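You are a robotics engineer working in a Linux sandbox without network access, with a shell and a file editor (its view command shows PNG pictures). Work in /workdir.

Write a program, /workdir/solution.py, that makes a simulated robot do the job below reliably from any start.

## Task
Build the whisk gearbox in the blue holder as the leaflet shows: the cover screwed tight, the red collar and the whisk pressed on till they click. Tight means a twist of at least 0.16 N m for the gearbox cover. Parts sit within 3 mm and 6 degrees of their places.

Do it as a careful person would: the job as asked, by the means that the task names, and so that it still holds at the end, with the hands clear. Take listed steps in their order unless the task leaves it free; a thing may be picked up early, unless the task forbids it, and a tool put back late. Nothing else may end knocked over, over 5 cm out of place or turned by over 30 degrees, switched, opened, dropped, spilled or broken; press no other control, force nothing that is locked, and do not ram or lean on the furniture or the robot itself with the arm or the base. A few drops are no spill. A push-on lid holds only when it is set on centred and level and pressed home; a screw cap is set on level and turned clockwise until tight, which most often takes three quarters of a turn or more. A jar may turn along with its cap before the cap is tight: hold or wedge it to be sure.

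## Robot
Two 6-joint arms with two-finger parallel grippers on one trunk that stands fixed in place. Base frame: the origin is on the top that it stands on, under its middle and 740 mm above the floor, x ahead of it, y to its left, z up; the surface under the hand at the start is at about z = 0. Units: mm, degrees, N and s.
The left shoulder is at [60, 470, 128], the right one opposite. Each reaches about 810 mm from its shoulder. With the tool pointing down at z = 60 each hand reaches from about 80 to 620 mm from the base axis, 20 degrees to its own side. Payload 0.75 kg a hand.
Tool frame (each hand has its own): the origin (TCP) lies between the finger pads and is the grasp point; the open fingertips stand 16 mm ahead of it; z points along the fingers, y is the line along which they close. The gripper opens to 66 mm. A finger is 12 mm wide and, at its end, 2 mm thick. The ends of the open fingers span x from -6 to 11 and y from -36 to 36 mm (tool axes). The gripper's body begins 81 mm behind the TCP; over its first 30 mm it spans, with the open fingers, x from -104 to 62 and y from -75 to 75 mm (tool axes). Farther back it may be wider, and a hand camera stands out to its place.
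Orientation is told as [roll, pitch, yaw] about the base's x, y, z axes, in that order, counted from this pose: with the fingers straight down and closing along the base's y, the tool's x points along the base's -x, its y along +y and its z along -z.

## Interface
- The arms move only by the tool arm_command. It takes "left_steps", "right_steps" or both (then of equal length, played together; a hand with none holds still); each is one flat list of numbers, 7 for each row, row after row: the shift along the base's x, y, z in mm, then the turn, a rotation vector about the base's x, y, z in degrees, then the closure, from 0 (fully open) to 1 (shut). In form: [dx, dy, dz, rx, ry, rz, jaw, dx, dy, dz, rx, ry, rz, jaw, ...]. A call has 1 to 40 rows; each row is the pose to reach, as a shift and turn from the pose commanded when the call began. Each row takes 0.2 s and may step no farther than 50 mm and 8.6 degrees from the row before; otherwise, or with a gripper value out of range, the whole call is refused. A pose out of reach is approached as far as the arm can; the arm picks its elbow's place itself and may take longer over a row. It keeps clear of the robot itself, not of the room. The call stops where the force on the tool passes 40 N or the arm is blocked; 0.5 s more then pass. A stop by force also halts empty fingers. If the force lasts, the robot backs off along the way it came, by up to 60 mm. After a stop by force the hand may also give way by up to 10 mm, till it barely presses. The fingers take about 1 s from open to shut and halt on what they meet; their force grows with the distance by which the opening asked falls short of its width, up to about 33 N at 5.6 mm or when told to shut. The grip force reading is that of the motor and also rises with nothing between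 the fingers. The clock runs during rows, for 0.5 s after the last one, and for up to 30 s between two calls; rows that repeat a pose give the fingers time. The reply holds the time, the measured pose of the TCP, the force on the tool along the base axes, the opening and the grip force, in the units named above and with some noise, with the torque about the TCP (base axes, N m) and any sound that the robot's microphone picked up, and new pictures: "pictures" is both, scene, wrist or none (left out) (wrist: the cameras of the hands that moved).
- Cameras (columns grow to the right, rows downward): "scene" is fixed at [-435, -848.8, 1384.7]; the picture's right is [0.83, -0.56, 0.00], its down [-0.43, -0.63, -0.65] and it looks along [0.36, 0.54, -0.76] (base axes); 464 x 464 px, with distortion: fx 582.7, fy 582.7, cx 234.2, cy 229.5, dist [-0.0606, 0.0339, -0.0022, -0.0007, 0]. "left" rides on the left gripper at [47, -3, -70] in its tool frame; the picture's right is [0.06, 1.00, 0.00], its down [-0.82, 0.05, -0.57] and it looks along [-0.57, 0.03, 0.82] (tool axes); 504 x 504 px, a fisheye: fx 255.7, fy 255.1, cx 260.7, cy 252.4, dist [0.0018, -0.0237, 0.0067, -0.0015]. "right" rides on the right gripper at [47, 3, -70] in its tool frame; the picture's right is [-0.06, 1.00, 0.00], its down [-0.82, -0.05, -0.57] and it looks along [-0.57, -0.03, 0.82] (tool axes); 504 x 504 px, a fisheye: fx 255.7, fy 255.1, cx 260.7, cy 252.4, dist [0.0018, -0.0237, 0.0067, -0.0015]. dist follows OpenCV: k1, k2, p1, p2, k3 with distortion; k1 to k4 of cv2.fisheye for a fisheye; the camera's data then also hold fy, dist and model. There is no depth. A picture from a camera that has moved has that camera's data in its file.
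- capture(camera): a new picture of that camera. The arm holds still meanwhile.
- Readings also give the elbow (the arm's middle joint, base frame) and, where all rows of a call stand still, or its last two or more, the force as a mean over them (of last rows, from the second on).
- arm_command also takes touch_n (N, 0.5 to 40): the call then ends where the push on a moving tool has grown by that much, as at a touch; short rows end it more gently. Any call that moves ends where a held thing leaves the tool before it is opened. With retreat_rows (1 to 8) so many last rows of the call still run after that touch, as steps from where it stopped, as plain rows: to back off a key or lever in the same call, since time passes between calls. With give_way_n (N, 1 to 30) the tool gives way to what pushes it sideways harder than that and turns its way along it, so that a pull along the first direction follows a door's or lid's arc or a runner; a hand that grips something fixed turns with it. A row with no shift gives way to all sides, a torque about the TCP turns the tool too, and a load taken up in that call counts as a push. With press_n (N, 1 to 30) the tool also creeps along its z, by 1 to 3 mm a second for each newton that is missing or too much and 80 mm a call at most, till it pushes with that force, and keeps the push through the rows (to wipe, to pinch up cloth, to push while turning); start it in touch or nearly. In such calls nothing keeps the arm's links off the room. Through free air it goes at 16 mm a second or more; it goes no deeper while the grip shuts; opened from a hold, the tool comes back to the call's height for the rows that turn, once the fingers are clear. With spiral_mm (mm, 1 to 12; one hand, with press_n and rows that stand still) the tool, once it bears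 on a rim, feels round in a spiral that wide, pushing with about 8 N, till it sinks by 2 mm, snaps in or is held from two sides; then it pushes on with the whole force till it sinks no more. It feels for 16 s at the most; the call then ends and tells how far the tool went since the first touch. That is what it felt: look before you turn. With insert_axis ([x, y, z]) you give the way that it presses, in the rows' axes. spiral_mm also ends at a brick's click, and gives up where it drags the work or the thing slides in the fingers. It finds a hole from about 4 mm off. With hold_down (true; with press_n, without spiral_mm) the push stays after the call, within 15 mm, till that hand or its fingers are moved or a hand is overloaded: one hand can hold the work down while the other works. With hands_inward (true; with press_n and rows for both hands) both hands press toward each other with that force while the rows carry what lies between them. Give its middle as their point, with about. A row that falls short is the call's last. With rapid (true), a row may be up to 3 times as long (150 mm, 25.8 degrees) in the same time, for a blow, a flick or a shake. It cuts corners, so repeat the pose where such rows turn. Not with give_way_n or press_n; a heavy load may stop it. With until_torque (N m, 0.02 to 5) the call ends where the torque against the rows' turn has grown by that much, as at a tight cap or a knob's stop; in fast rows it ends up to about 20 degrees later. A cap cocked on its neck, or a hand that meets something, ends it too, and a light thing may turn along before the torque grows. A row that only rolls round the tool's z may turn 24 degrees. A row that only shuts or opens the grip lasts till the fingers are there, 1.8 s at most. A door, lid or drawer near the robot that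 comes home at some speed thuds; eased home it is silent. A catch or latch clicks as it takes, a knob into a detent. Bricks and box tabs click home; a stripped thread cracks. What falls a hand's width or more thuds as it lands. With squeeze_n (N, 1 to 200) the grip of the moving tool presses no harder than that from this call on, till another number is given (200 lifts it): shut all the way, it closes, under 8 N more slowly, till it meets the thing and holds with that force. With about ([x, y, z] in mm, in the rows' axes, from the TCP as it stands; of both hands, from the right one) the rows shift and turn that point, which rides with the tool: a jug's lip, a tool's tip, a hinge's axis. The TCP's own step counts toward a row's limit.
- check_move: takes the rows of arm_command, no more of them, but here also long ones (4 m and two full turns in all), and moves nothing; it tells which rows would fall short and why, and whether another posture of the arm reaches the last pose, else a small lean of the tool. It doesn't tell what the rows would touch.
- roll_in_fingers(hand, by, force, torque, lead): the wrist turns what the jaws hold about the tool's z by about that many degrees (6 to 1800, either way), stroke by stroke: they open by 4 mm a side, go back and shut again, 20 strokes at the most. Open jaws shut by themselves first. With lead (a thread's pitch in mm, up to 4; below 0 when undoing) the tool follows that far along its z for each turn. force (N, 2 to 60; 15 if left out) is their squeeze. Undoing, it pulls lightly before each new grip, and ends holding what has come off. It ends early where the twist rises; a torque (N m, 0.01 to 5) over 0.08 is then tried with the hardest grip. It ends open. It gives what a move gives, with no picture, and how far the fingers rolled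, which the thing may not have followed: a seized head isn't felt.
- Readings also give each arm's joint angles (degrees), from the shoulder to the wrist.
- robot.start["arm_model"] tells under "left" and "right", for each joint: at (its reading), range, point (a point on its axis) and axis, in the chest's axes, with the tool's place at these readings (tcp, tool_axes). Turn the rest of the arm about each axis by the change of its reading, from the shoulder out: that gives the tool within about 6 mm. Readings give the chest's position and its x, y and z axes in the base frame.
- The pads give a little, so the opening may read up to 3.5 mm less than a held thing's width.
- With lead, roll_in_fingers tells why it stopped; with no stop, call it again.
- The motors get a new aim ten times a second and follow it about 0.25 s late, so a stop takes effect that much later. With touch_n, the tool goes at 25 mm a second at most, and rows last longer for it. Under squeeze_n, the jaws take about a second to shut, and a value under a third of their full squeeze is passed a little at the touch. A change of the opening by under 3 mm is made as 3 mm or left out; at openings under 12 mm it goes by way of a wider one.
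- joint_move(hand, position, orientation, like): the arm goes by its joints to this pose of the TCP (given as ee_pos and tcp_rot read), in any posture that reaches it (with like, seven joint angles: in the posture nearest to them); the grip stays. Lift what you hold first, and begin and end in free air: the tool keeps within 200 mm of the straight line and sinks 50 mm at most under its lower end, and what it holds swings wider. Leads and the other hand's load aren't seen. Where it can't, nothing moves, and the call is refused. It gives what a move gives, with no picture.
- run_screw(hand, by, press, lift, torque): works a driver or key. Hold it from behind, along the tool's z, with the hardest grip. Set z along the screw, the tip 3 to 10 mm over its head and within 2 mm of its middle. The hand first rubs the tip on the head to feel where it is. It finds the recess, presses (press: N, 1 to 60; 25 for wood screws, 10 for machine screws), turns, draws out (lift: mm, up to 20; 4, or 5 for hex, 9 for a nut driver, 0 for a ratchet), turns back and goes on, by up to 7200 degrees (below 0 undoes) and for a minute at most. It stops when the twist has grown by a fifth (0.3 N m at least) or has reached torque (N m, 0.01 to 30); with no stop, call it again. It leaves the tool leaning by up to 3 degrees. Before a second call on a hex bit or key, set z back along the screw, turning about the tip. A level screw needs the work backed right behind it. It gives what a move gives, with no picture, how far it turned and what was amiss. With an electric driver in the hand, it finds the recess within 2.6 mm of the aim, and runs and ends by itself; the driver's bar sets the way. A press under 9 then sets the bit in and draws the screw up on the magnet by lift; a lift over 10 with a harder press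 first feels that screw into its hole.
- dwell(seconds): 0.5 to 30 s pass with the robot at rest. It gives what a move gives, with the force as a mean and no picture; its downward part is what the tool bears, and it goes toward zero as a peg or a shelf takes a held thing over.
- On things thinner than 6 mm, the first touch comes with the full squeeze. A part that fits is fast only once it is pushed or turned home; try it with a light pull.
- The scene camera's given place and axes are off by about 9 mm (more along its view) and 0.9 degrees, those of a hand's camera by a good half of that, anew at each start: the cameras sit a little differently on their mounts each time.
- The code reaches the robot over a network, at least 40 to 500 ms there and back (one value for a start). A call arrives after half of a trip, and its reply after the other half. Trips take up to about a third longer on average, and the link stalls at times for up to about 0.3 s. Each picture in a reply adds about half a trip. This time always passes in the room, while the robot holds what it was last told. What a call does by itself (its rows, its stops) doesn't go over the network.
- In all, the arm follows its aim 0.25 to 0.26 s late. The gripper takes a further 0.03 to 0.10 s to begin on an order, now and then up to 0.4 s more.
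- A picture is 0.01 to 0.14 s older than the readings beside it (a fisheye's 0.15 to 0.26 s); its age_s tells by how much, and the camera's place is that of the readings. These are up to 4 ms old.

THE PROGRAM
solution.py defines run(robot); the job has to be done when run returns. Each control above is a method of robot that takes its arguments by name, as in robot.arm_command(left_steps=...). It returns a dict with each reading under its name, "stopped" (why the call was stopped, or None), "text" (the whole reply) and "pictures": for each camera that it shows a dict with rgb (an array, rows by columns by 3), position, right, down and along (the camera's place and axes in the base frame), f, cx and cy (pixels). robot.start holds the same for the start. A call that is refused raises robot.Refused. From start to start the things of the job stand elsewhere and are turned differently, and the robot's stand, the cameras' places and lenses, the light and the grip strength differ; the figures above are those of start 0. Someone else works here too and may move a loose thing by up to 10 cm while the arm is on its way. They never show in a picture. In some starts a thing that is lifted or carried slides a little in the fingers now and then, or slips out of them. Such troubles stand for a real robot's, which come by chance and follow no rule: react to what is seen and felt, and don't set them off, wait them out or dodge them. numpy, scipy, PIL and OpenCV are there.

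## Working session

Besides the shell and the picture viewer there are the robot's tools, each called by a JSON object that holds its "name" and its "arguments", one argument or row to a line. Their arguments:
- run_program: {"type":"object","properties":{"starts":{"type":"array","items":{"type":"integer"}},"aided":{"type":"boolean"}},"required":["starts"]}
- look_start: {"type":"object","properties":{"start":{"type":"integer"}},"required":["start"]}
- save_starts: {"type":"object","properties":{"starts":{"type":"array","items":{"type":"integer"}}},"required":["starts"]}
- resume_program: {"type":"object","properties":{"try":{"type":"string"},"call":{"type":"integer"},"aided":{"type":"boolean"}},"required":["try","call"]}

Start 0 reads:
clock: 0.0
left_ee_pos: [353.1, 222.9, 226.2]
left_tcp_rot: [0.6, 0.6, -0.1]
left_force: [-0.3, 0.3, -0.4]
left_wrist_torque: [0.0, -0.04, 0.04]
left_opening: 66.0
left_finger_force: 0.1
left_joint angles: [40.1, 5.2, 0.0, 83.9, 0.0, 91.8, 39.9]
left_elbow: [125.9, 413.9, 421.0]
right_ee_pos: [338.8, -96.3, 225.1]
right_tcp_rot: [-0.6, 0.6, 0.3]
right_force: [0.2, 0.7, -0.3]
right_wrist_torque: [-0.02, 0.01, 0.0]
right_opening: 66.0
right_finger_force: 0.1
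right_joint angles: [53.2, 23.1, 0.0, 58.5, 0.2, 99.3, 52.9]
right_elbow: [162.9, -332.0, 381.0]
chest position: [0.0, 0.2, 128.0]
chest axes: [[1.0, 0.0004, 0.0], [-0.0004, 1.0, 0.0], [0.0, 0.0, 1.0]]
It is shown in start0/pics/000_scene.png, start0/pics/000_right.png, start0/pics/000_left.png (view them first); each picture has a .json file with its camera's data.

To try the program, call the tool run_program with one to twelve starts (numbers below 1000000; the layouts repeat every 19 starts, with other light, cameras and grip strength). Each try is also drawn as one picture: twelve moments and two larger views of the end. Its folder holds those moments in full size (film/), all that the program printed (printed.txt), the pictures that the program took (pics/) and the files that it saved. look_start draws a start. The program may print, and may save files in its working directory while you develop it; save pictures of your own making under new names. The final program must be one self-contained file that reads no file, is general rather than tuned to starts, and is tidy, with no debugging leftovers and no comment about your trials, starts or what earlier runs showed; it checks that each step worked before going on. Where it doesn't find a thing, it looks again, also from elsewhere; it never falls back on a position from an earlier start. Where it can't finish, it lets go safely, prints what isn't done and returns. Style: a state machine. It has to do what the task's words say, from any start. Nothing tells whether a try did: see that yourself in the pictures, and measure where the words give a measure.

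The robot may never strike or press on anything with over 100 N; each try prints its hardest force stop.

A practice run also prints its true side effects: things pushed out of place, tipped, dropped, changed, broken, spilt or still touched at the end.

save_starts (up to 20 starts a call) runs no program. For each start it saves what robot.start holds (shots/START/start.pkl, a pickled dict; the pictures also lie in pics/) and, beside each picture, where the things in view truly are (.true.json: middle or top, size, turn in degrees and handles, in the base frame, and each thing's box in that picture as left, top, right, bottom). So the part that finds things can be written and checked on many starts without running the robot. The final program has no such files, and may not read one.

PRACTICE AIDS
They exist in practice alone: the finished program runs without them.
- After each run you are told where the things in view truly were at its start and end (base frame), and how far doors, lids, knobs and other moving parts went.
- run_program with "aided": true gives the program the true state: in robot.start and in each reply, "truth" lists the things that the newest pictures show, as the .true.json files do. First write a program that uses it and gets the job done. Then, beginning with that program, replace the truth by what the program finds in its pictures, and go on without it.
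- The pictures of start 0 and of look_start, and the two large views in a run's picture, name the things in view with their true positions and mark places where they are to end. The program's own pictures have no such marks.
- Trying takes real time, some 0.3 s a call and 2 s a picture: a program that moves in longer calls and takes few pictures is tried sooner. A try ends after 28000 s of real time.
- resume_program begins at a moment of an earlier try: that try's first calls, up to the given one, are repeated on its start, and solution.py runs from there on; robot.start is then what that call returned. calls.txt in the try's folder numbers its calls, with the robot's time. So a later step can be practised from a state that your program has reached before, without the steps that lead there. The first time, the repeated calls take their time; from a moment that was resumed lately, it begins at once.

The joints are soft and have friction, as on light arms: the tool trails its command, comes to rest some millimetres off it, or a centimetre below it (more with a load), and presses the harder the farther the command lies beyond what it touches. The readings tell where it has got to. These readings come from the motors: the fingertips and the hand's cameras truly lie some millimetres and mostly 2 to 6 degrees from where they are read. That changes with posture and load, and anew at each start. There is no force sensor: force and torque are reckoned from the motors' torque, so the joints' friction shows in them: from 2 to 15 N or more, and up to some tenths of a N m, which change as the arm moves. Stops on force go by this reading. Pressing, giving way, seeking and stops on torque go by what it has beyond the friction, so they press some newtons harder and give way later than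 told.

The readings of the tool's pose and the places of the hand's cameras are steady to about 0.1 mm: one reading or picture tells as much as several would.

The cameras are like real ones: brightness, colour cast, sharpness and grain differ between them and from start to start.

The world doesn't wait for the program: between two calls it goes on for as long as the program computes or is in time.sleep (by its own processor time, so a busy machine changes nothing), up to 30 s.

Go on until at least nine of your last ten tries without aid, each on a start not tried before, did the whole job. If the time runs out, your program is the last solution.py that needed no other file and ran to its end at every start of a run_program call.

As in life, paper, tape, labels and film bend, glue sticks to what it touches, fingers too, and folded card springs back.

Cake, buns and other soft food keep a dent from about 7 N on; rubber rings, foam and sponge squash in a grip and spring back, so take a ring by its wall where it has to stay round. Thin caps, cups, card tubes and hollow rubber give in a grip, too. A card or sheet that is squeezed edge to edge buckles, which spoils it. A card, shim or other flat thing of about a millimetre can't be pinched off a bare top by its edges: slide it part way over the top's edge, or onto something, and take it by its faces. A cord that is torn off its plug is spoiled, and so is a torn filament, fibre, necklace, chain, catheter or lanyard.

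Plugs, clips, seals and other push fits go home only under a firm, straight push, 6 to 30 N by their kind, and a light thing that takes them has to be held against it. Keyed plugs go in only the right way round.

```bash
cd /workdir; ls -laR . | head -60; cat start0/pics/*.json; nproc; free -g; python3 -c "import cv2, scipy, numpy; print(cv2.__version__, scipy.__version__, numpy.__version__)"; pip list 2>/dev/null
```

```text
.:
total 16
drwxr-xr-x  4 agent agent 4096 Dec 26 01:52 .
drwxr-xr-x 22 root  root  4096 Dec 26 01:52 ..
drwxr-xr-x  2 agent agent 4096 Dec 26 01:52 pics
drwxr-xr-x  3 agent agent 4096 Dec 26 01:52 start0

./pics:
total 8
drwxr-xr-x 2 agent agent 4096 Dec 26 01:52 .
drwxr-xr-x 4 agent agent 4096 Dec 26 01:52 ..

./start0:
total 12
drwxr-xr-x 3 agent agent 4096 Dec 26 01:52 .
drwxr-xr-x 4 agent agent 4096 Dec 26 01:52 ..
drwxr-xr-x 2 agent agent 4096 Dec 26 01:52 pics

./start0/pics:
total 1116
drwxr-xr-x 2 agent agent   4096 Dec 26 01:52 .
drwxr-xr-x 3 agent agent   4096 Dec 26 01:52 ..
-rw-r--r-- 1 agent agent    271 Jan  1  1970 000_left.json
-rw-r--r-- 1 agent agent 343162 Jan  1  1970 000_left.png
-rw-r--r-- 1 agent agent    272 Jan  1  1970 000_right.json
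-rw-r--r-- 1 agent agent 391192 Jan  1  1970 000_right.png
-rw-r--r-- 1 agent agent    277 Jan  1  1970 000_scene.json
-rw-r--r-- 1 agent agent 382260 Jan  1  1970 000_scene.png
{"position": [306.4, 218.9, 297.1], "right": [-0.0572, 0.9983, 0.0096], "down": [0.8229, 0.0418, 0.5666], "along": [0.5653, 0.0403, -0.824], "f": 255.7, "cx": 260.7, "cy": 252.4, "fy": 255.1, "dist": [0.0018, -0.0237, 0.0067, -0.0015], "model": "fisheye", "age_s": 0.198}{"position": [291.6, -92.6, 293.9], "right": [0.0535, 0.9985, -0.0123], "down": [0.8229, -0.0371, 0.567], "along": [0.5656, -0.0404, -0.8236], "f": 255.7, "cx": 260.7, "cy": 252.4, "fy": 255.1, "dist": [0.0018, -0.0237, 0.0067, -0.0015], "model": "fisheye", "age_s": 0.21}{"position": [-435.0, -848.8, 1384.7], "right": [0.8275, -0.5614, 0.0], "down": [-0.4275, -0.6301, -0.6483], "along": [0.364, 0.5365, -0.7614], "f": 582.7, "cx": 234.2, "cy": 229.5, "fy": 582.7, "dist": [-0.0606, 0.0339, -0.0022, -0.0007, 0], "model": "radial", "age_s": 0.046}2
               total        used        free      shared  buff/cache   available
Mem:               3           0           3           0           0           3
Swap:              0           0           0
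4.12.0 1.16.1 2.3.5
```

View /workdir/start0/pics/000_scene.png

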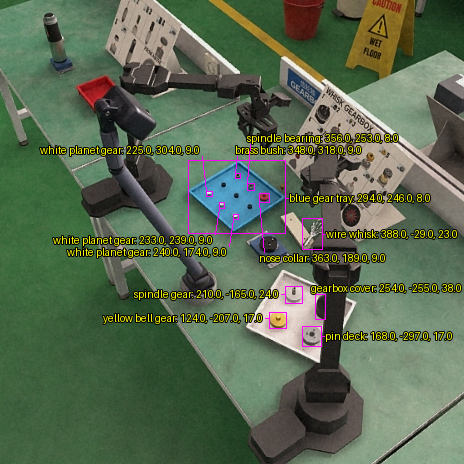

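View /workdir/start0/pics/000_right.png

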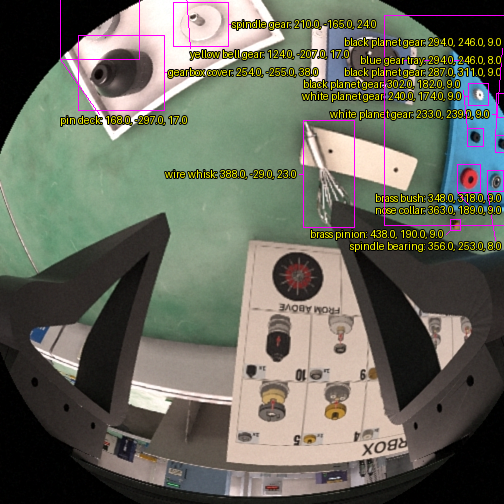

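View /workdir/start0/pics/000_left.png

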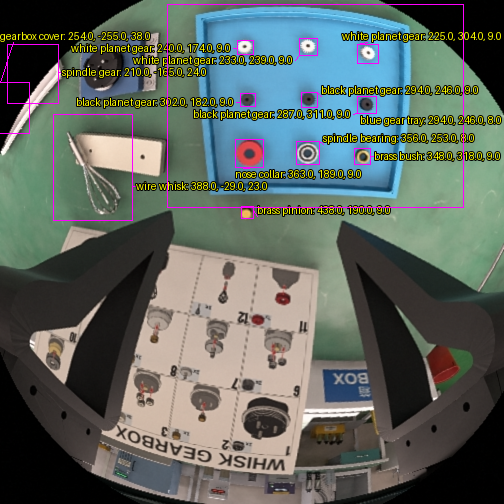

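{"name": "save_starts", "arguments": {
  "starts": [0,1,2,3,4,5,6,7,8,9,10,11,12,13,14,15,16,17,18]
}}

```text
shots/0: start.pkl, pics/000_scene.true.json, pics/000_right.true.json, pics/000_left.true.json
shots/1: start.pkl, pics/000_scene.true.json, pics/000_right.true.json, pics/000_left.true.json
shots/2: start.pkl, pics/000_scene.true.json, pics/000_right.true.json, pics/000_left.true.json
shots/3: start.pkl, pics/000_scene.true.json, pics/000_right.true.json, pics/000_left.true.json
shots/4: start.pkl, pics/000_scene.true.json, pics/000_right.true.json, pics/000_left.true.json
shots/5: start.pkl, pics/000_scene.true.json, pics/000_right.true.json, pics/000_left.true.json
shots/6: start.pkl, pics/000_scene.true.json, pics/000_right.true.json, pics/000_left.true.json
shots/7: start.pkl, pics/000_scene.true.json, pics/000_right.true.json, pics/000_left.true.json
shots/8: start.pkl, pics/000_scene.true.json, pics/000_right.true.json, pics/000_left.true.json
shots/9: start.pkl, pics/000_scene.true.json, pics/000_right.true.json, pics/000_left.true.json
shots/10: start.pkl, pics/000_scene.true.json, pics/000_right.true.json, pics/000_left.true.json
shots/11: start.pkl, pics/000_scene.true.json, pics/000_right.true.json, pics/000_left.true.json
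shots/12: start.pkl, pics/000_scene.true.json, pics/000_right.true.json, pics/000_left.true.json
shots/13: start.pkl, pics/000_scene.true.json, pics/000_right.true.json, pics/000_left.true.json
shots/14: start.pkl, pics/000_scene.true.json, pics/000_right.true.json, pics/000_left.true.json
shots/15: start.pkl, pics/000_scene.true.json, pics/000_right.true.json, pics/000_left.true.json
shots/16: start.pkl, pics/000_scene.true.json, pics/000_right.true.json, pics/000_left.true.json
shots/17: start.pkl, pics/000_scene.true.json, pics/000_right.true.json, pics/000_left.true.json
shots/18: start.pkl, pics/000_scene.true.json, pics/000_right.true.json, pics/000_left.true.json
```

```bash
cd /workdir; ls shots/0/pics; for c in scene right left; do cat shots/0/pics/000_$c.true.json; echo; echo; done; python3 -c "
import pickle
s=pickle.load(open('shots/0/start.pkl','rb'))
for k,v in s.items():
    if k=='pictures':
        for c,p in v.items(): print(c,{a:(b if a!='rgb' else b.shape) for a,b in p.items()})
    else: print(k,repr(v))
"
```

```text
000_left.json
000_left.png
000_left.true.json
000_right.json
000_right.png
000_right.true.json
000_scene.json
000_scene.png
000_scene.true.json
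{"time_s": 0.0, "things": [{"name": "brass pinion", "centre": [438.0, 190.0, 9.0], "size": [12.0, 12.0, 18.0], "yaw": 21.0, "tilt": 0, "foot_top_z": [0.0, 18.0]}, {"name": "yellow bell gear", "centre": [124.0, -207.0, 17.0], "size": [45.0, 45.0, 26.0], "yaw": -64.0, "tilt": 0, "foot_top_z": [4.0, 30.0], "box": [269, 312, 286, 328]}, {"name": "pin deck", "centre": [168.0, -297.0, 17.0], "size": [51.0, 51.0, 26.0], "yaw": -64.0, "tilt": 0, "foot_top_z": [4.0, 30.0], "box": [302, 326, 321, 346]}, {"name": "spindle gear", "centre": [210.0, -165.0, 24.0], "size": [45.0, 45.0, 40.0], "yaw": -64.0, "tilt": 0, "foot_top_z": [4.0, 44.0], "box": [285, 286, 302, 303]}, {"name": "brass bush", "centre": [348.0, 318.0, 9.0], "size": [15.0, 15.0, 9.0], "yaw": -83.0, "tilt": 0, "foot_top_z": [4.0, 13.0], "box": [235, 173, 240, 178]}, {"name": "spindle bearing", "centre": [356.0, 253.0, 8.0], "size": [23.0, 23.0, 8.0], "yaw": -83.0, "tilt": 0, "foot_top_z": [4.0, 12.0], "box": [247, 183, 254, 190]}, {"name": "white planet gear", "centre": [225.0, 304.0, 9.0], "size": [13.0, 13.0, 9.0], "yaw": -83.0, "tilt": 0, "foot_top_z": [4.0, 13.0], "box": [206, 191, 212, 196]}, {"name": "black planet gear", "centre": [287.0, 311.0, 9.0], "size": [13.0, 13.0, 9.0], "yaw": -83.0, "tilt": 0, "foot_top_z": [4.0, 13.0]}, {"name": "white planet gear", "centre": [233.0, 239.0, 9.0], "size": [13.0, 13.0, 9.0], "yaw": -83.0, "tilt": 0, "foot_top_z": [4.0, 13.0], "box": [219, 202, 224, 208]}, {"name": "black planet gear", "centre": [294.0, 246.0, 9.0], "size": [13.0, 13.0, 9.0], "yaw": -83.0, "tilt": 0, "foot_top_z": [4.0, 13.0]}, {"name": "white planet gear", "centre": [240.0, 174.0, 9.0], "size": [13.0, 13.0, 9.0], "yaw": -83.0, "tilt": 0, "foot_top_z": [4.0, 13.0], "box": [233, 214, 238, 219]}, {"name": "black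 planet gear", "centre": [302.0, 182.0, 9.0], "size": [13.0, 13.0, 9.0], "yaw": -83.0, "tilt": 0, "foot_top_z": [4.0, 13.0]}, {"name": "gearbox cover", "centre": [254.0, -255.0, 38.0], "size": [57.0, 57.0, 68.0], "yaw": -64.0, "tilt": 0, "foot_top_z": [4.0, 72.0], "box": [315, 294, 325, 319]}, {"name": "nose collar", "centre": [363.0, 189.0, 9.0], "size": [29.0, 29.0, 10.0], "yaw": -83.0, "tilt": 0, "foot_top_z": [4.0, 15.0], "box": [259, 193, 269, 202]}, {"name": "wire whisk", "centre": [388.0, -29.0, 23.0], "size": [43.0, 43.0, 139.0], "yaw": -51.0, "tilt": 94, "foot_top_z": [-8.0, 55.0], "box": [302, 218, 322, 249]}, {"name": "blue gear tray", "centre": [294.0, 246.0, 8.0], "size": [220.0, 210.0, 16.0], "yaw": -83.0, "tilt": 0, "foot_top_z": [0.0, 16.0], "box": [188, 160, 285, 233]}]}

{"time_s": 0.0, "things": [{"name": "brass pinion", "centre": [438.0, 190.0, 9.0], "size": [12.0, 12.0, 18.0], "yaw": 21.0, "tilt": 0, "foot_top_z": [0.0, 18.0], "box": [450, 219, 460, 230]}, {"name": "yellow bell gear", "centre": [124.0, -207.0, 17.0], "size": [45.0, 45.0, 26.0], "yaw": -64.0, "tilt": 0, "foot_top_z": [4.0, 30.0], "box": [147, -22, 186, -6]}, {"name": "pin deck", "centre": [168.0, -297.0, 17.0], "size": [51.0, 51.0, 26.0], "yaw": -64.0, "tilt": 0, "foot_top_z": [4.0, 30.0], "box": [60, -10, 139, 59]}, {"name": "spindle gear", "centre": [210.0, -165.0, 24.0], "size": [45.0, 45.0, 40.0], "yaw": -64.0, "tilt": 0, "foot_top_z": [4.0, 44.0], "box": [173, 2, 228, 46]}, {"name": "brass bush", "centre": [348.0, 318.0, 9.0], "size": [15.0, 15.0, 9.0], "yaw": -83.0, "tilt": 0, "foot_top_z": [4.0, 13.0], "box": [511, 177, 522, 191]}, {"name": "spindle bearing", "centre": [356.0, 253.0, 8.0], "size": [23.0, 23.0, 8.0], "yaw": -83.0, "tilt": 0, "foot_top_z": [4.0, 12.0], "box": [487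, 170, 503, 191]}, {"name": "white planet gear", "centre": [225.0, 304.0, 9.0], "size": [13.0, 13.0, 9.0], "yaw": -83.0, "tilt": 0, "foot_top_z": [4.0, 13.0]}, {"name": "black planet gear", "centre": [287.0, 311.0, 9.0], "size": [13.0, 13.0, 9.0], "yaw": -83.0, "tilt": 0, "foot_top_z": [4.0, 13.0], "box": [517, 142, 529, 159]}, {"name": "white planet gear", "centre": [233.0, 239.0, 9.0], "size": [13.0, 13.0, 9.0], "yaw": -83.0, "tilt": 0, "foot_top_z": [4.0, 13.0], "box": [496, 93, 514, 117]}, {"name": "black planet gear", "centre": [294.0, 246.0, 9.0], "size": [13.0, 13.0, 9.0], "yaw": -83.0, "tilt": 0, "foot_top_z": [4.0, 13.0], "box": [495, 135, 509, 152]}, {"name": "white planet gear", "centre": [240.0, 174.0, 9.0], "size": [13.0, 13.0, 9.0], "yaw": -83.0, "tilt": 0, "foot_top_z": [4.0, 13.0], "box": [468, 83, 488, 105]}, {"name": "black planet gear", "centre": [302.0, 182.0, 9.0], "size": [13.0, 13.0, 9.0], "yaw": -83.0, "tilt": 0, "foot_top_z": [4.0, 13.0], "box": [467, 128, 483, 146]}, {"name": "gearbox cover", "centre": [254.0, -255.0, 38.0], "size": [57.0, 57.0, 68.0], "yaw": -64.0, "tilt": 0, "foot_top_z": [4.0, 72.0], "box": [78, 35, 164, 110]}, {"name": "nose collar", "centre": [363.0, 189.0, 9.0], "size": [29.0, 29.0, 10.0], "yaw": -83.0, "tilt": 0, "foot_top_z": [4.0, 15.0], "box": [457, 164, 480, 192]}, {"name": "wire whisk", "centre": [388.0, -29.0, 23.0], "size": [43.0, 43.0, 139.0], "yaw": -51.0, "tilt": 94, "foot_top_z": [-8.0, 55.0], "box": [303, 120, 354, 227]}, {"name": "blue gear tray", "centre": [294.0, 246.0, 8.0], "size": [220.0, 210.0, 16.0], "yaw": -83.0, "tilt": 0, "foot_top_z": [0.0, 16.0], "box": [384, 15, 542, 225]}]}

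{"time_s": 0.0, "things": [{"name": "brass pinion", "centre": [438.0, 190.0, 9.0], "size": [12.0, 12.0, 18.0], "yaw": 21.0, "tilt": 0, "foot_top_z": [0.0, 18.0], "box": [241, 206, 253, 218]}, {"name": "yellow bell gear", "centre": [124.0, -207.0, 17.0], "size": [45.0, 45.0, 26.0], "yaw": -64.0, "tilt": 0, "foot_top_z": [4.0, 30.0]}, {"name": "pin deck", "centre": [168.0, -297.0, 17.0], "size": [51.0, 51.0, 26.0], "yaw": -64.0, "tilt": 0, "foot_top_z": [4.0, 30.0]}, {"name": "spindle gear", "centre": [210.0, -165.0, 24.0], "size": [45.0, 45.0, 40.0], "yaw": -64.0, "tilt": 0, "foot_top_z": [4.0, 44.0], "box": [7, 44, 58, 103]}, {"name": "brass bush", "centre": [348.0, 318.0, 9.0], "size": [15.0, 15.0, 9.0], "yaw": -83.0, "tilt": 0, "foot_top_z": [4.0, 13.0], "box": [354, 148, 370, 164]}, {"name": "spindle bearing", "centre": [356.0, 253.0, 8.0], "size": [23.0, 23.0, 8.0], "yaw": -83.0, "tilt": 0, "foot_top_z": [4.0, 12.0], "box": [296, 141, 319, 164]}, {"name": "white planet gear", "centre": [225.0, 304.0, 9.0], "size": [13.0, 13.0, 9.0], "yaw": -83.0, "tilt": 0, "foot_top_z": [4.0, 13.0], "box": [357, 44, 378, 63]}, {"name": "black planet gear", "centre": [287.0, 311.0, 9.0], "size": [13.0, 13.0, 9.0], "yaw": -83.0, "tilt": 0, "foot_top_z": [4.0, 13.0], "box": [357, 96, 376, 113]}, {"name": "white planet gear", "centre": [233.0, 239.0, 9.0], "size": [13.0, 13.0, 9.0], "yaw": -83.0, "tilt": 0, "foot_top_z": [4.0, 13.0], "box": [299, 38, 317, 55]}, {"name": "black planet gear", "centre": [294.0, 246.0, 9.0], "size": [13.0, 13.0, 9.0], "yaw": -83.0, "tilt": 0, "foot_top_z": [4.0, 13.0], "box": [301, 92, 317, 107]}, {"name": "white planet gear", "centre": [240.0, 174.0, 9.0], "size": [13.0, 13.0, 9.0], "yaw": -83.0, "tilt": 0, "foot_top_z": [4.0, 13.0], "box": [237, 40, 253,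 54]}, {"name": "black planet gear", "centre": [302.0, 182.0, 9.0], "size": [13.0, 13.0, 9.0], "yaw": -83.0, "tilt": 0, "foot_top_z": [4.0, 13.0], "box": [240, 93, 255, 106]}, {"name": "gearbox cover", "centre": [254.0, -255.0, 38.0], "size": [57.0, 57.0, 68.0], "yaw": -64.0, "tilt": 0, "foot_top_z": [4.0, 72.0], "box": [-3, 82, 29, 133]}, {"name": "nose collar", "centre": [363.0, 189.0, 9.0], "size": [29.0, 29.0, 10.0], "yaw": -83.0, "tilt": 0, "foot_top_z": [4.0, 15.0], "box": [235, 139, 263, 167]}, {"name": "wire whisk", "centre": [388.0, -29.0, 23.0], "size": [43.0, 43.0, 139.0], "yaw": -51.0, "tilt": 94, "foot_top_z": [-8.0, 55.0], "box": [53, 114, 132, 220]}, {"name": "blue gear tray", "centre": [294.0, 246.0, 8.0], "size": [220.0, 210.0, 16.0], "yaw": -83.0, "tilt": 0, "foot_top_z": [0.0, 16.0], "box": [167, 4, 463, 207]}]}

stopped None
text 'clock: 0.0\nleft_ee_pos: [353.1, 222.9, 226.2]\nleft_tcp_rot: [0.6, 0.6, -0.1]\nleft_force: [-0.3, 0.3, -0.4]\nleft_wrist_torque: [0.0, -0.04, 0.04]\nleft_opening: 66.0\nleft_finger_force: 0.1\nleft_joint angles: [40.1, 5.2, 0.0, 83.9, 0.0, 91.8, 39.9]\nleft_elbow: [125.9, 413.9, 421.0]\nright_ee_pos: [338.8, -96.3, 225.1]\nright_tcp_rot: [-0.6, 0.6, 0.3]\nright_force: [0.2, 0.7, -0.3]\nright_wrist_torque: [-0.02, 0.01, 0.0]\nright_opening: 66.0\nright_finger_force: 0.1\nright_joint angles: [53.2, 23.1, 0.0, 58.5, 0.2, 99.3, 52.9]\nright_elbow: [162.9, -332.0, 381.0]\nchest position: [0.0, 0.2, 128.0]\nchest axes: [[1.0, 0.0004, 0.0], [-0.0004, 1.0, 0.0], [0.0, 0.0, 1.0]]'
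clock 0.0
left_ee_pos [353.1, 222.9, 226.2]
left_tcp_rot [0.6, 0.6, -0.1]
left_force [-0.3, 0.3, -0.4]
left_wrist_torque [0.0, -0.04, 0.04]
left_opening 66.0
left_finger_force 0.1
left_joint angles [40.1, 5.2, 0.0, 83.9, 0.0, 91.8, 39.9]
left_elbow [125.9, 413.9, 421.0]
right_ee_pos [338.8, -96.3, 225.1]
right_tcp_rot [-0.6, 0.6, 0.3]
right_force [0.2, 0.7, -0.3]
right_wrist_torque [-0.02, 0.01, 0.0]
right_opening 66.0
right_finger_force 0.1
right_joint angles [53.2, 23.1, 0.0, 58.5, 0.2, 99.3, 52.9]
right_elbow [162.9, -332.0, 381.0]
chest position [0.0, 0.2, 128.0]
chest axes [[1.0, 0.0004, 0.0], [-0.0004, 1.0, 0.0], [0.0, 0.0, 1.0]]
scene {'position': array([-435. , -848.8, 1384.7]), 'right': array([ 0.8275, -0.5614,  0.    ]), 'down': array([-0.4275, -0.6301, -0.6483]), 'along': array([ 0.364 ,  0.5365, -0.7614]), 'f': 582.7, 'cx': 234.2, 'cy': 229.5, 'fy': 582.7, 'dist': array([-0.0606,  0.0339, -0.0022, -0.0007,  0.    ]), 'model': 'radial', 'age_s': 0.046, 'rgb': (464, 464, 3)}
right {'position': array([291.6, -92.6, 293.9]), 'right': array([ 0.0535,  0.9985, -0.0123]), 'down': array([ 0.8229, -0.0371,  0.567 ]), 'along': array([ 0.5656, -0.0404, -0.8236]), 'f': 255.7, 'cx': 260.7, 'cy': 252.4, 'fy': 255.1, 'dist': array([ 0.0018, -0.0237,  0.0067, -0.0015]), 'model': 'fisheye', 'age_s': 0.21, 'rgb': (504, 504, 3)}
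left {'position': array([306.4, 218.9, 297.1]), 'right': array([-0.0572,  0.9983,  0.0096]), 'down': array([0.8229, 0.0418, 0.5666]), 'along': array([ 0.5653,  0.0403, -0.824 ]), 'f': 255.7, 'cx': 260.7, 'cy': 252.4, 'fy': 255.1, 'dist': array([ 0.0018, -0.0237,  0.0067, -0.0015]), 'model': 'fisheye', 'age_s': 0.198, 'rgb': (504, 504, 3)}
arm_model {'left': {'at': [40.15, 5.23, 0.0, 83.87, -0.01, 91.79, 39.94], 'range': [[-175.0, 175.0], [-104.0, 70.0], [0.0, 0.0], [2.0, 178.0], [-175.0, 175.0], [-105.0, 126.0], [-175.0, 175.0]], 'point': [[60.0, 470.0, -48.0], [60.0, 470.0, 0.0], [60.0, 470.0, 0.0], [126.2, 414.1, 293.4], [279.1, 285.2, 296.5], [355.5, 220.7, 298.1], [354.3, 221.8, 193.3]], 'axis': [[0.0, 0.0, -1.0], [0.6448, 0.7644, 0.0], [0.0, 0.0, 0.0], [0.6448, 0.7644, 0.0], [-0.7643, 0.6447, -0.0157], [0.6448, 0.7644, 0.0001], [0.0119, -0.0101, 0.9999]], 'slides': [False, False, False, False, False, False, False], 'tcp': [353.2, 222.8, 98.3], 'tool_axes': [[-0.9999, 0.0027, 0.0111], [0.0028, 0.9999, 0.0101], [-0.0111, 0.0101, -0.9999]]}, 'right': {'at': [53.2, 23.05, 0.0, 58.5, 0.16, 99.34, 52.86], 'range': [[-175.0, 175.0], [-104.0, 70.0], [0.0, 0.0], [2.0, 178.0], [-175.0, 175.0], [-105.0, 126.0], [-175.0, 175.0]], 'point': [[60.0, -470.0, -48.0], [60.0, -470.0, 0.0], [60.0, -470.0, 0.0], [163.2, -332.1, 252.8], [281.7, -173.6, 282.1], [340.9, -94.4, 296.8], [339.7, -95.6, 192.1]], 'axis': [[0.0, 0.0, 1.0], [-0.8008, 0.599, 0.0], [0.0, 0.0, 0.0], [-0.8008, 0.599, 0.0], [0.5925, 0.7921, 0.1469], [-0.801, 0.5986, 0.0028], [-0.0116, -0.0108, -0.9999]], 'slides': [False, False, False, False, False, False, False], 'tcp': [338.7, -96.6, 97.1], 'tool_axes': [[-0.9999, -0.0056, 0.0109], [-0.0057, 0.9999, -0.0108], [-0.0108, -0.0108, -0.9999]]}}
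```

```bash
cd /workdir; mkdir -p v; python3 -c "
from PIL import Image
for c in ['scene','left','right']:
    ims=[Image.open(f'shots/{i}/pics/000_{c}.png') for i in range(19)]
    w,h=ims[0].size
    for k in range(0,19,6):
        M=Image.new('RGB',(w*3,h*2))
        for j,im in enumerate(ims[k:k+6]): M.paste(im,((j%3)*w,(j//3)*h))
        M.save(f'v/m_{c}_{k}.png')
im=Image.open('shots/0/pics/000_left.png').rotate(180).resize((1512,1512),Image.LANCZOS); im.save('v/a.png')
"
```

```text
(no output)
```

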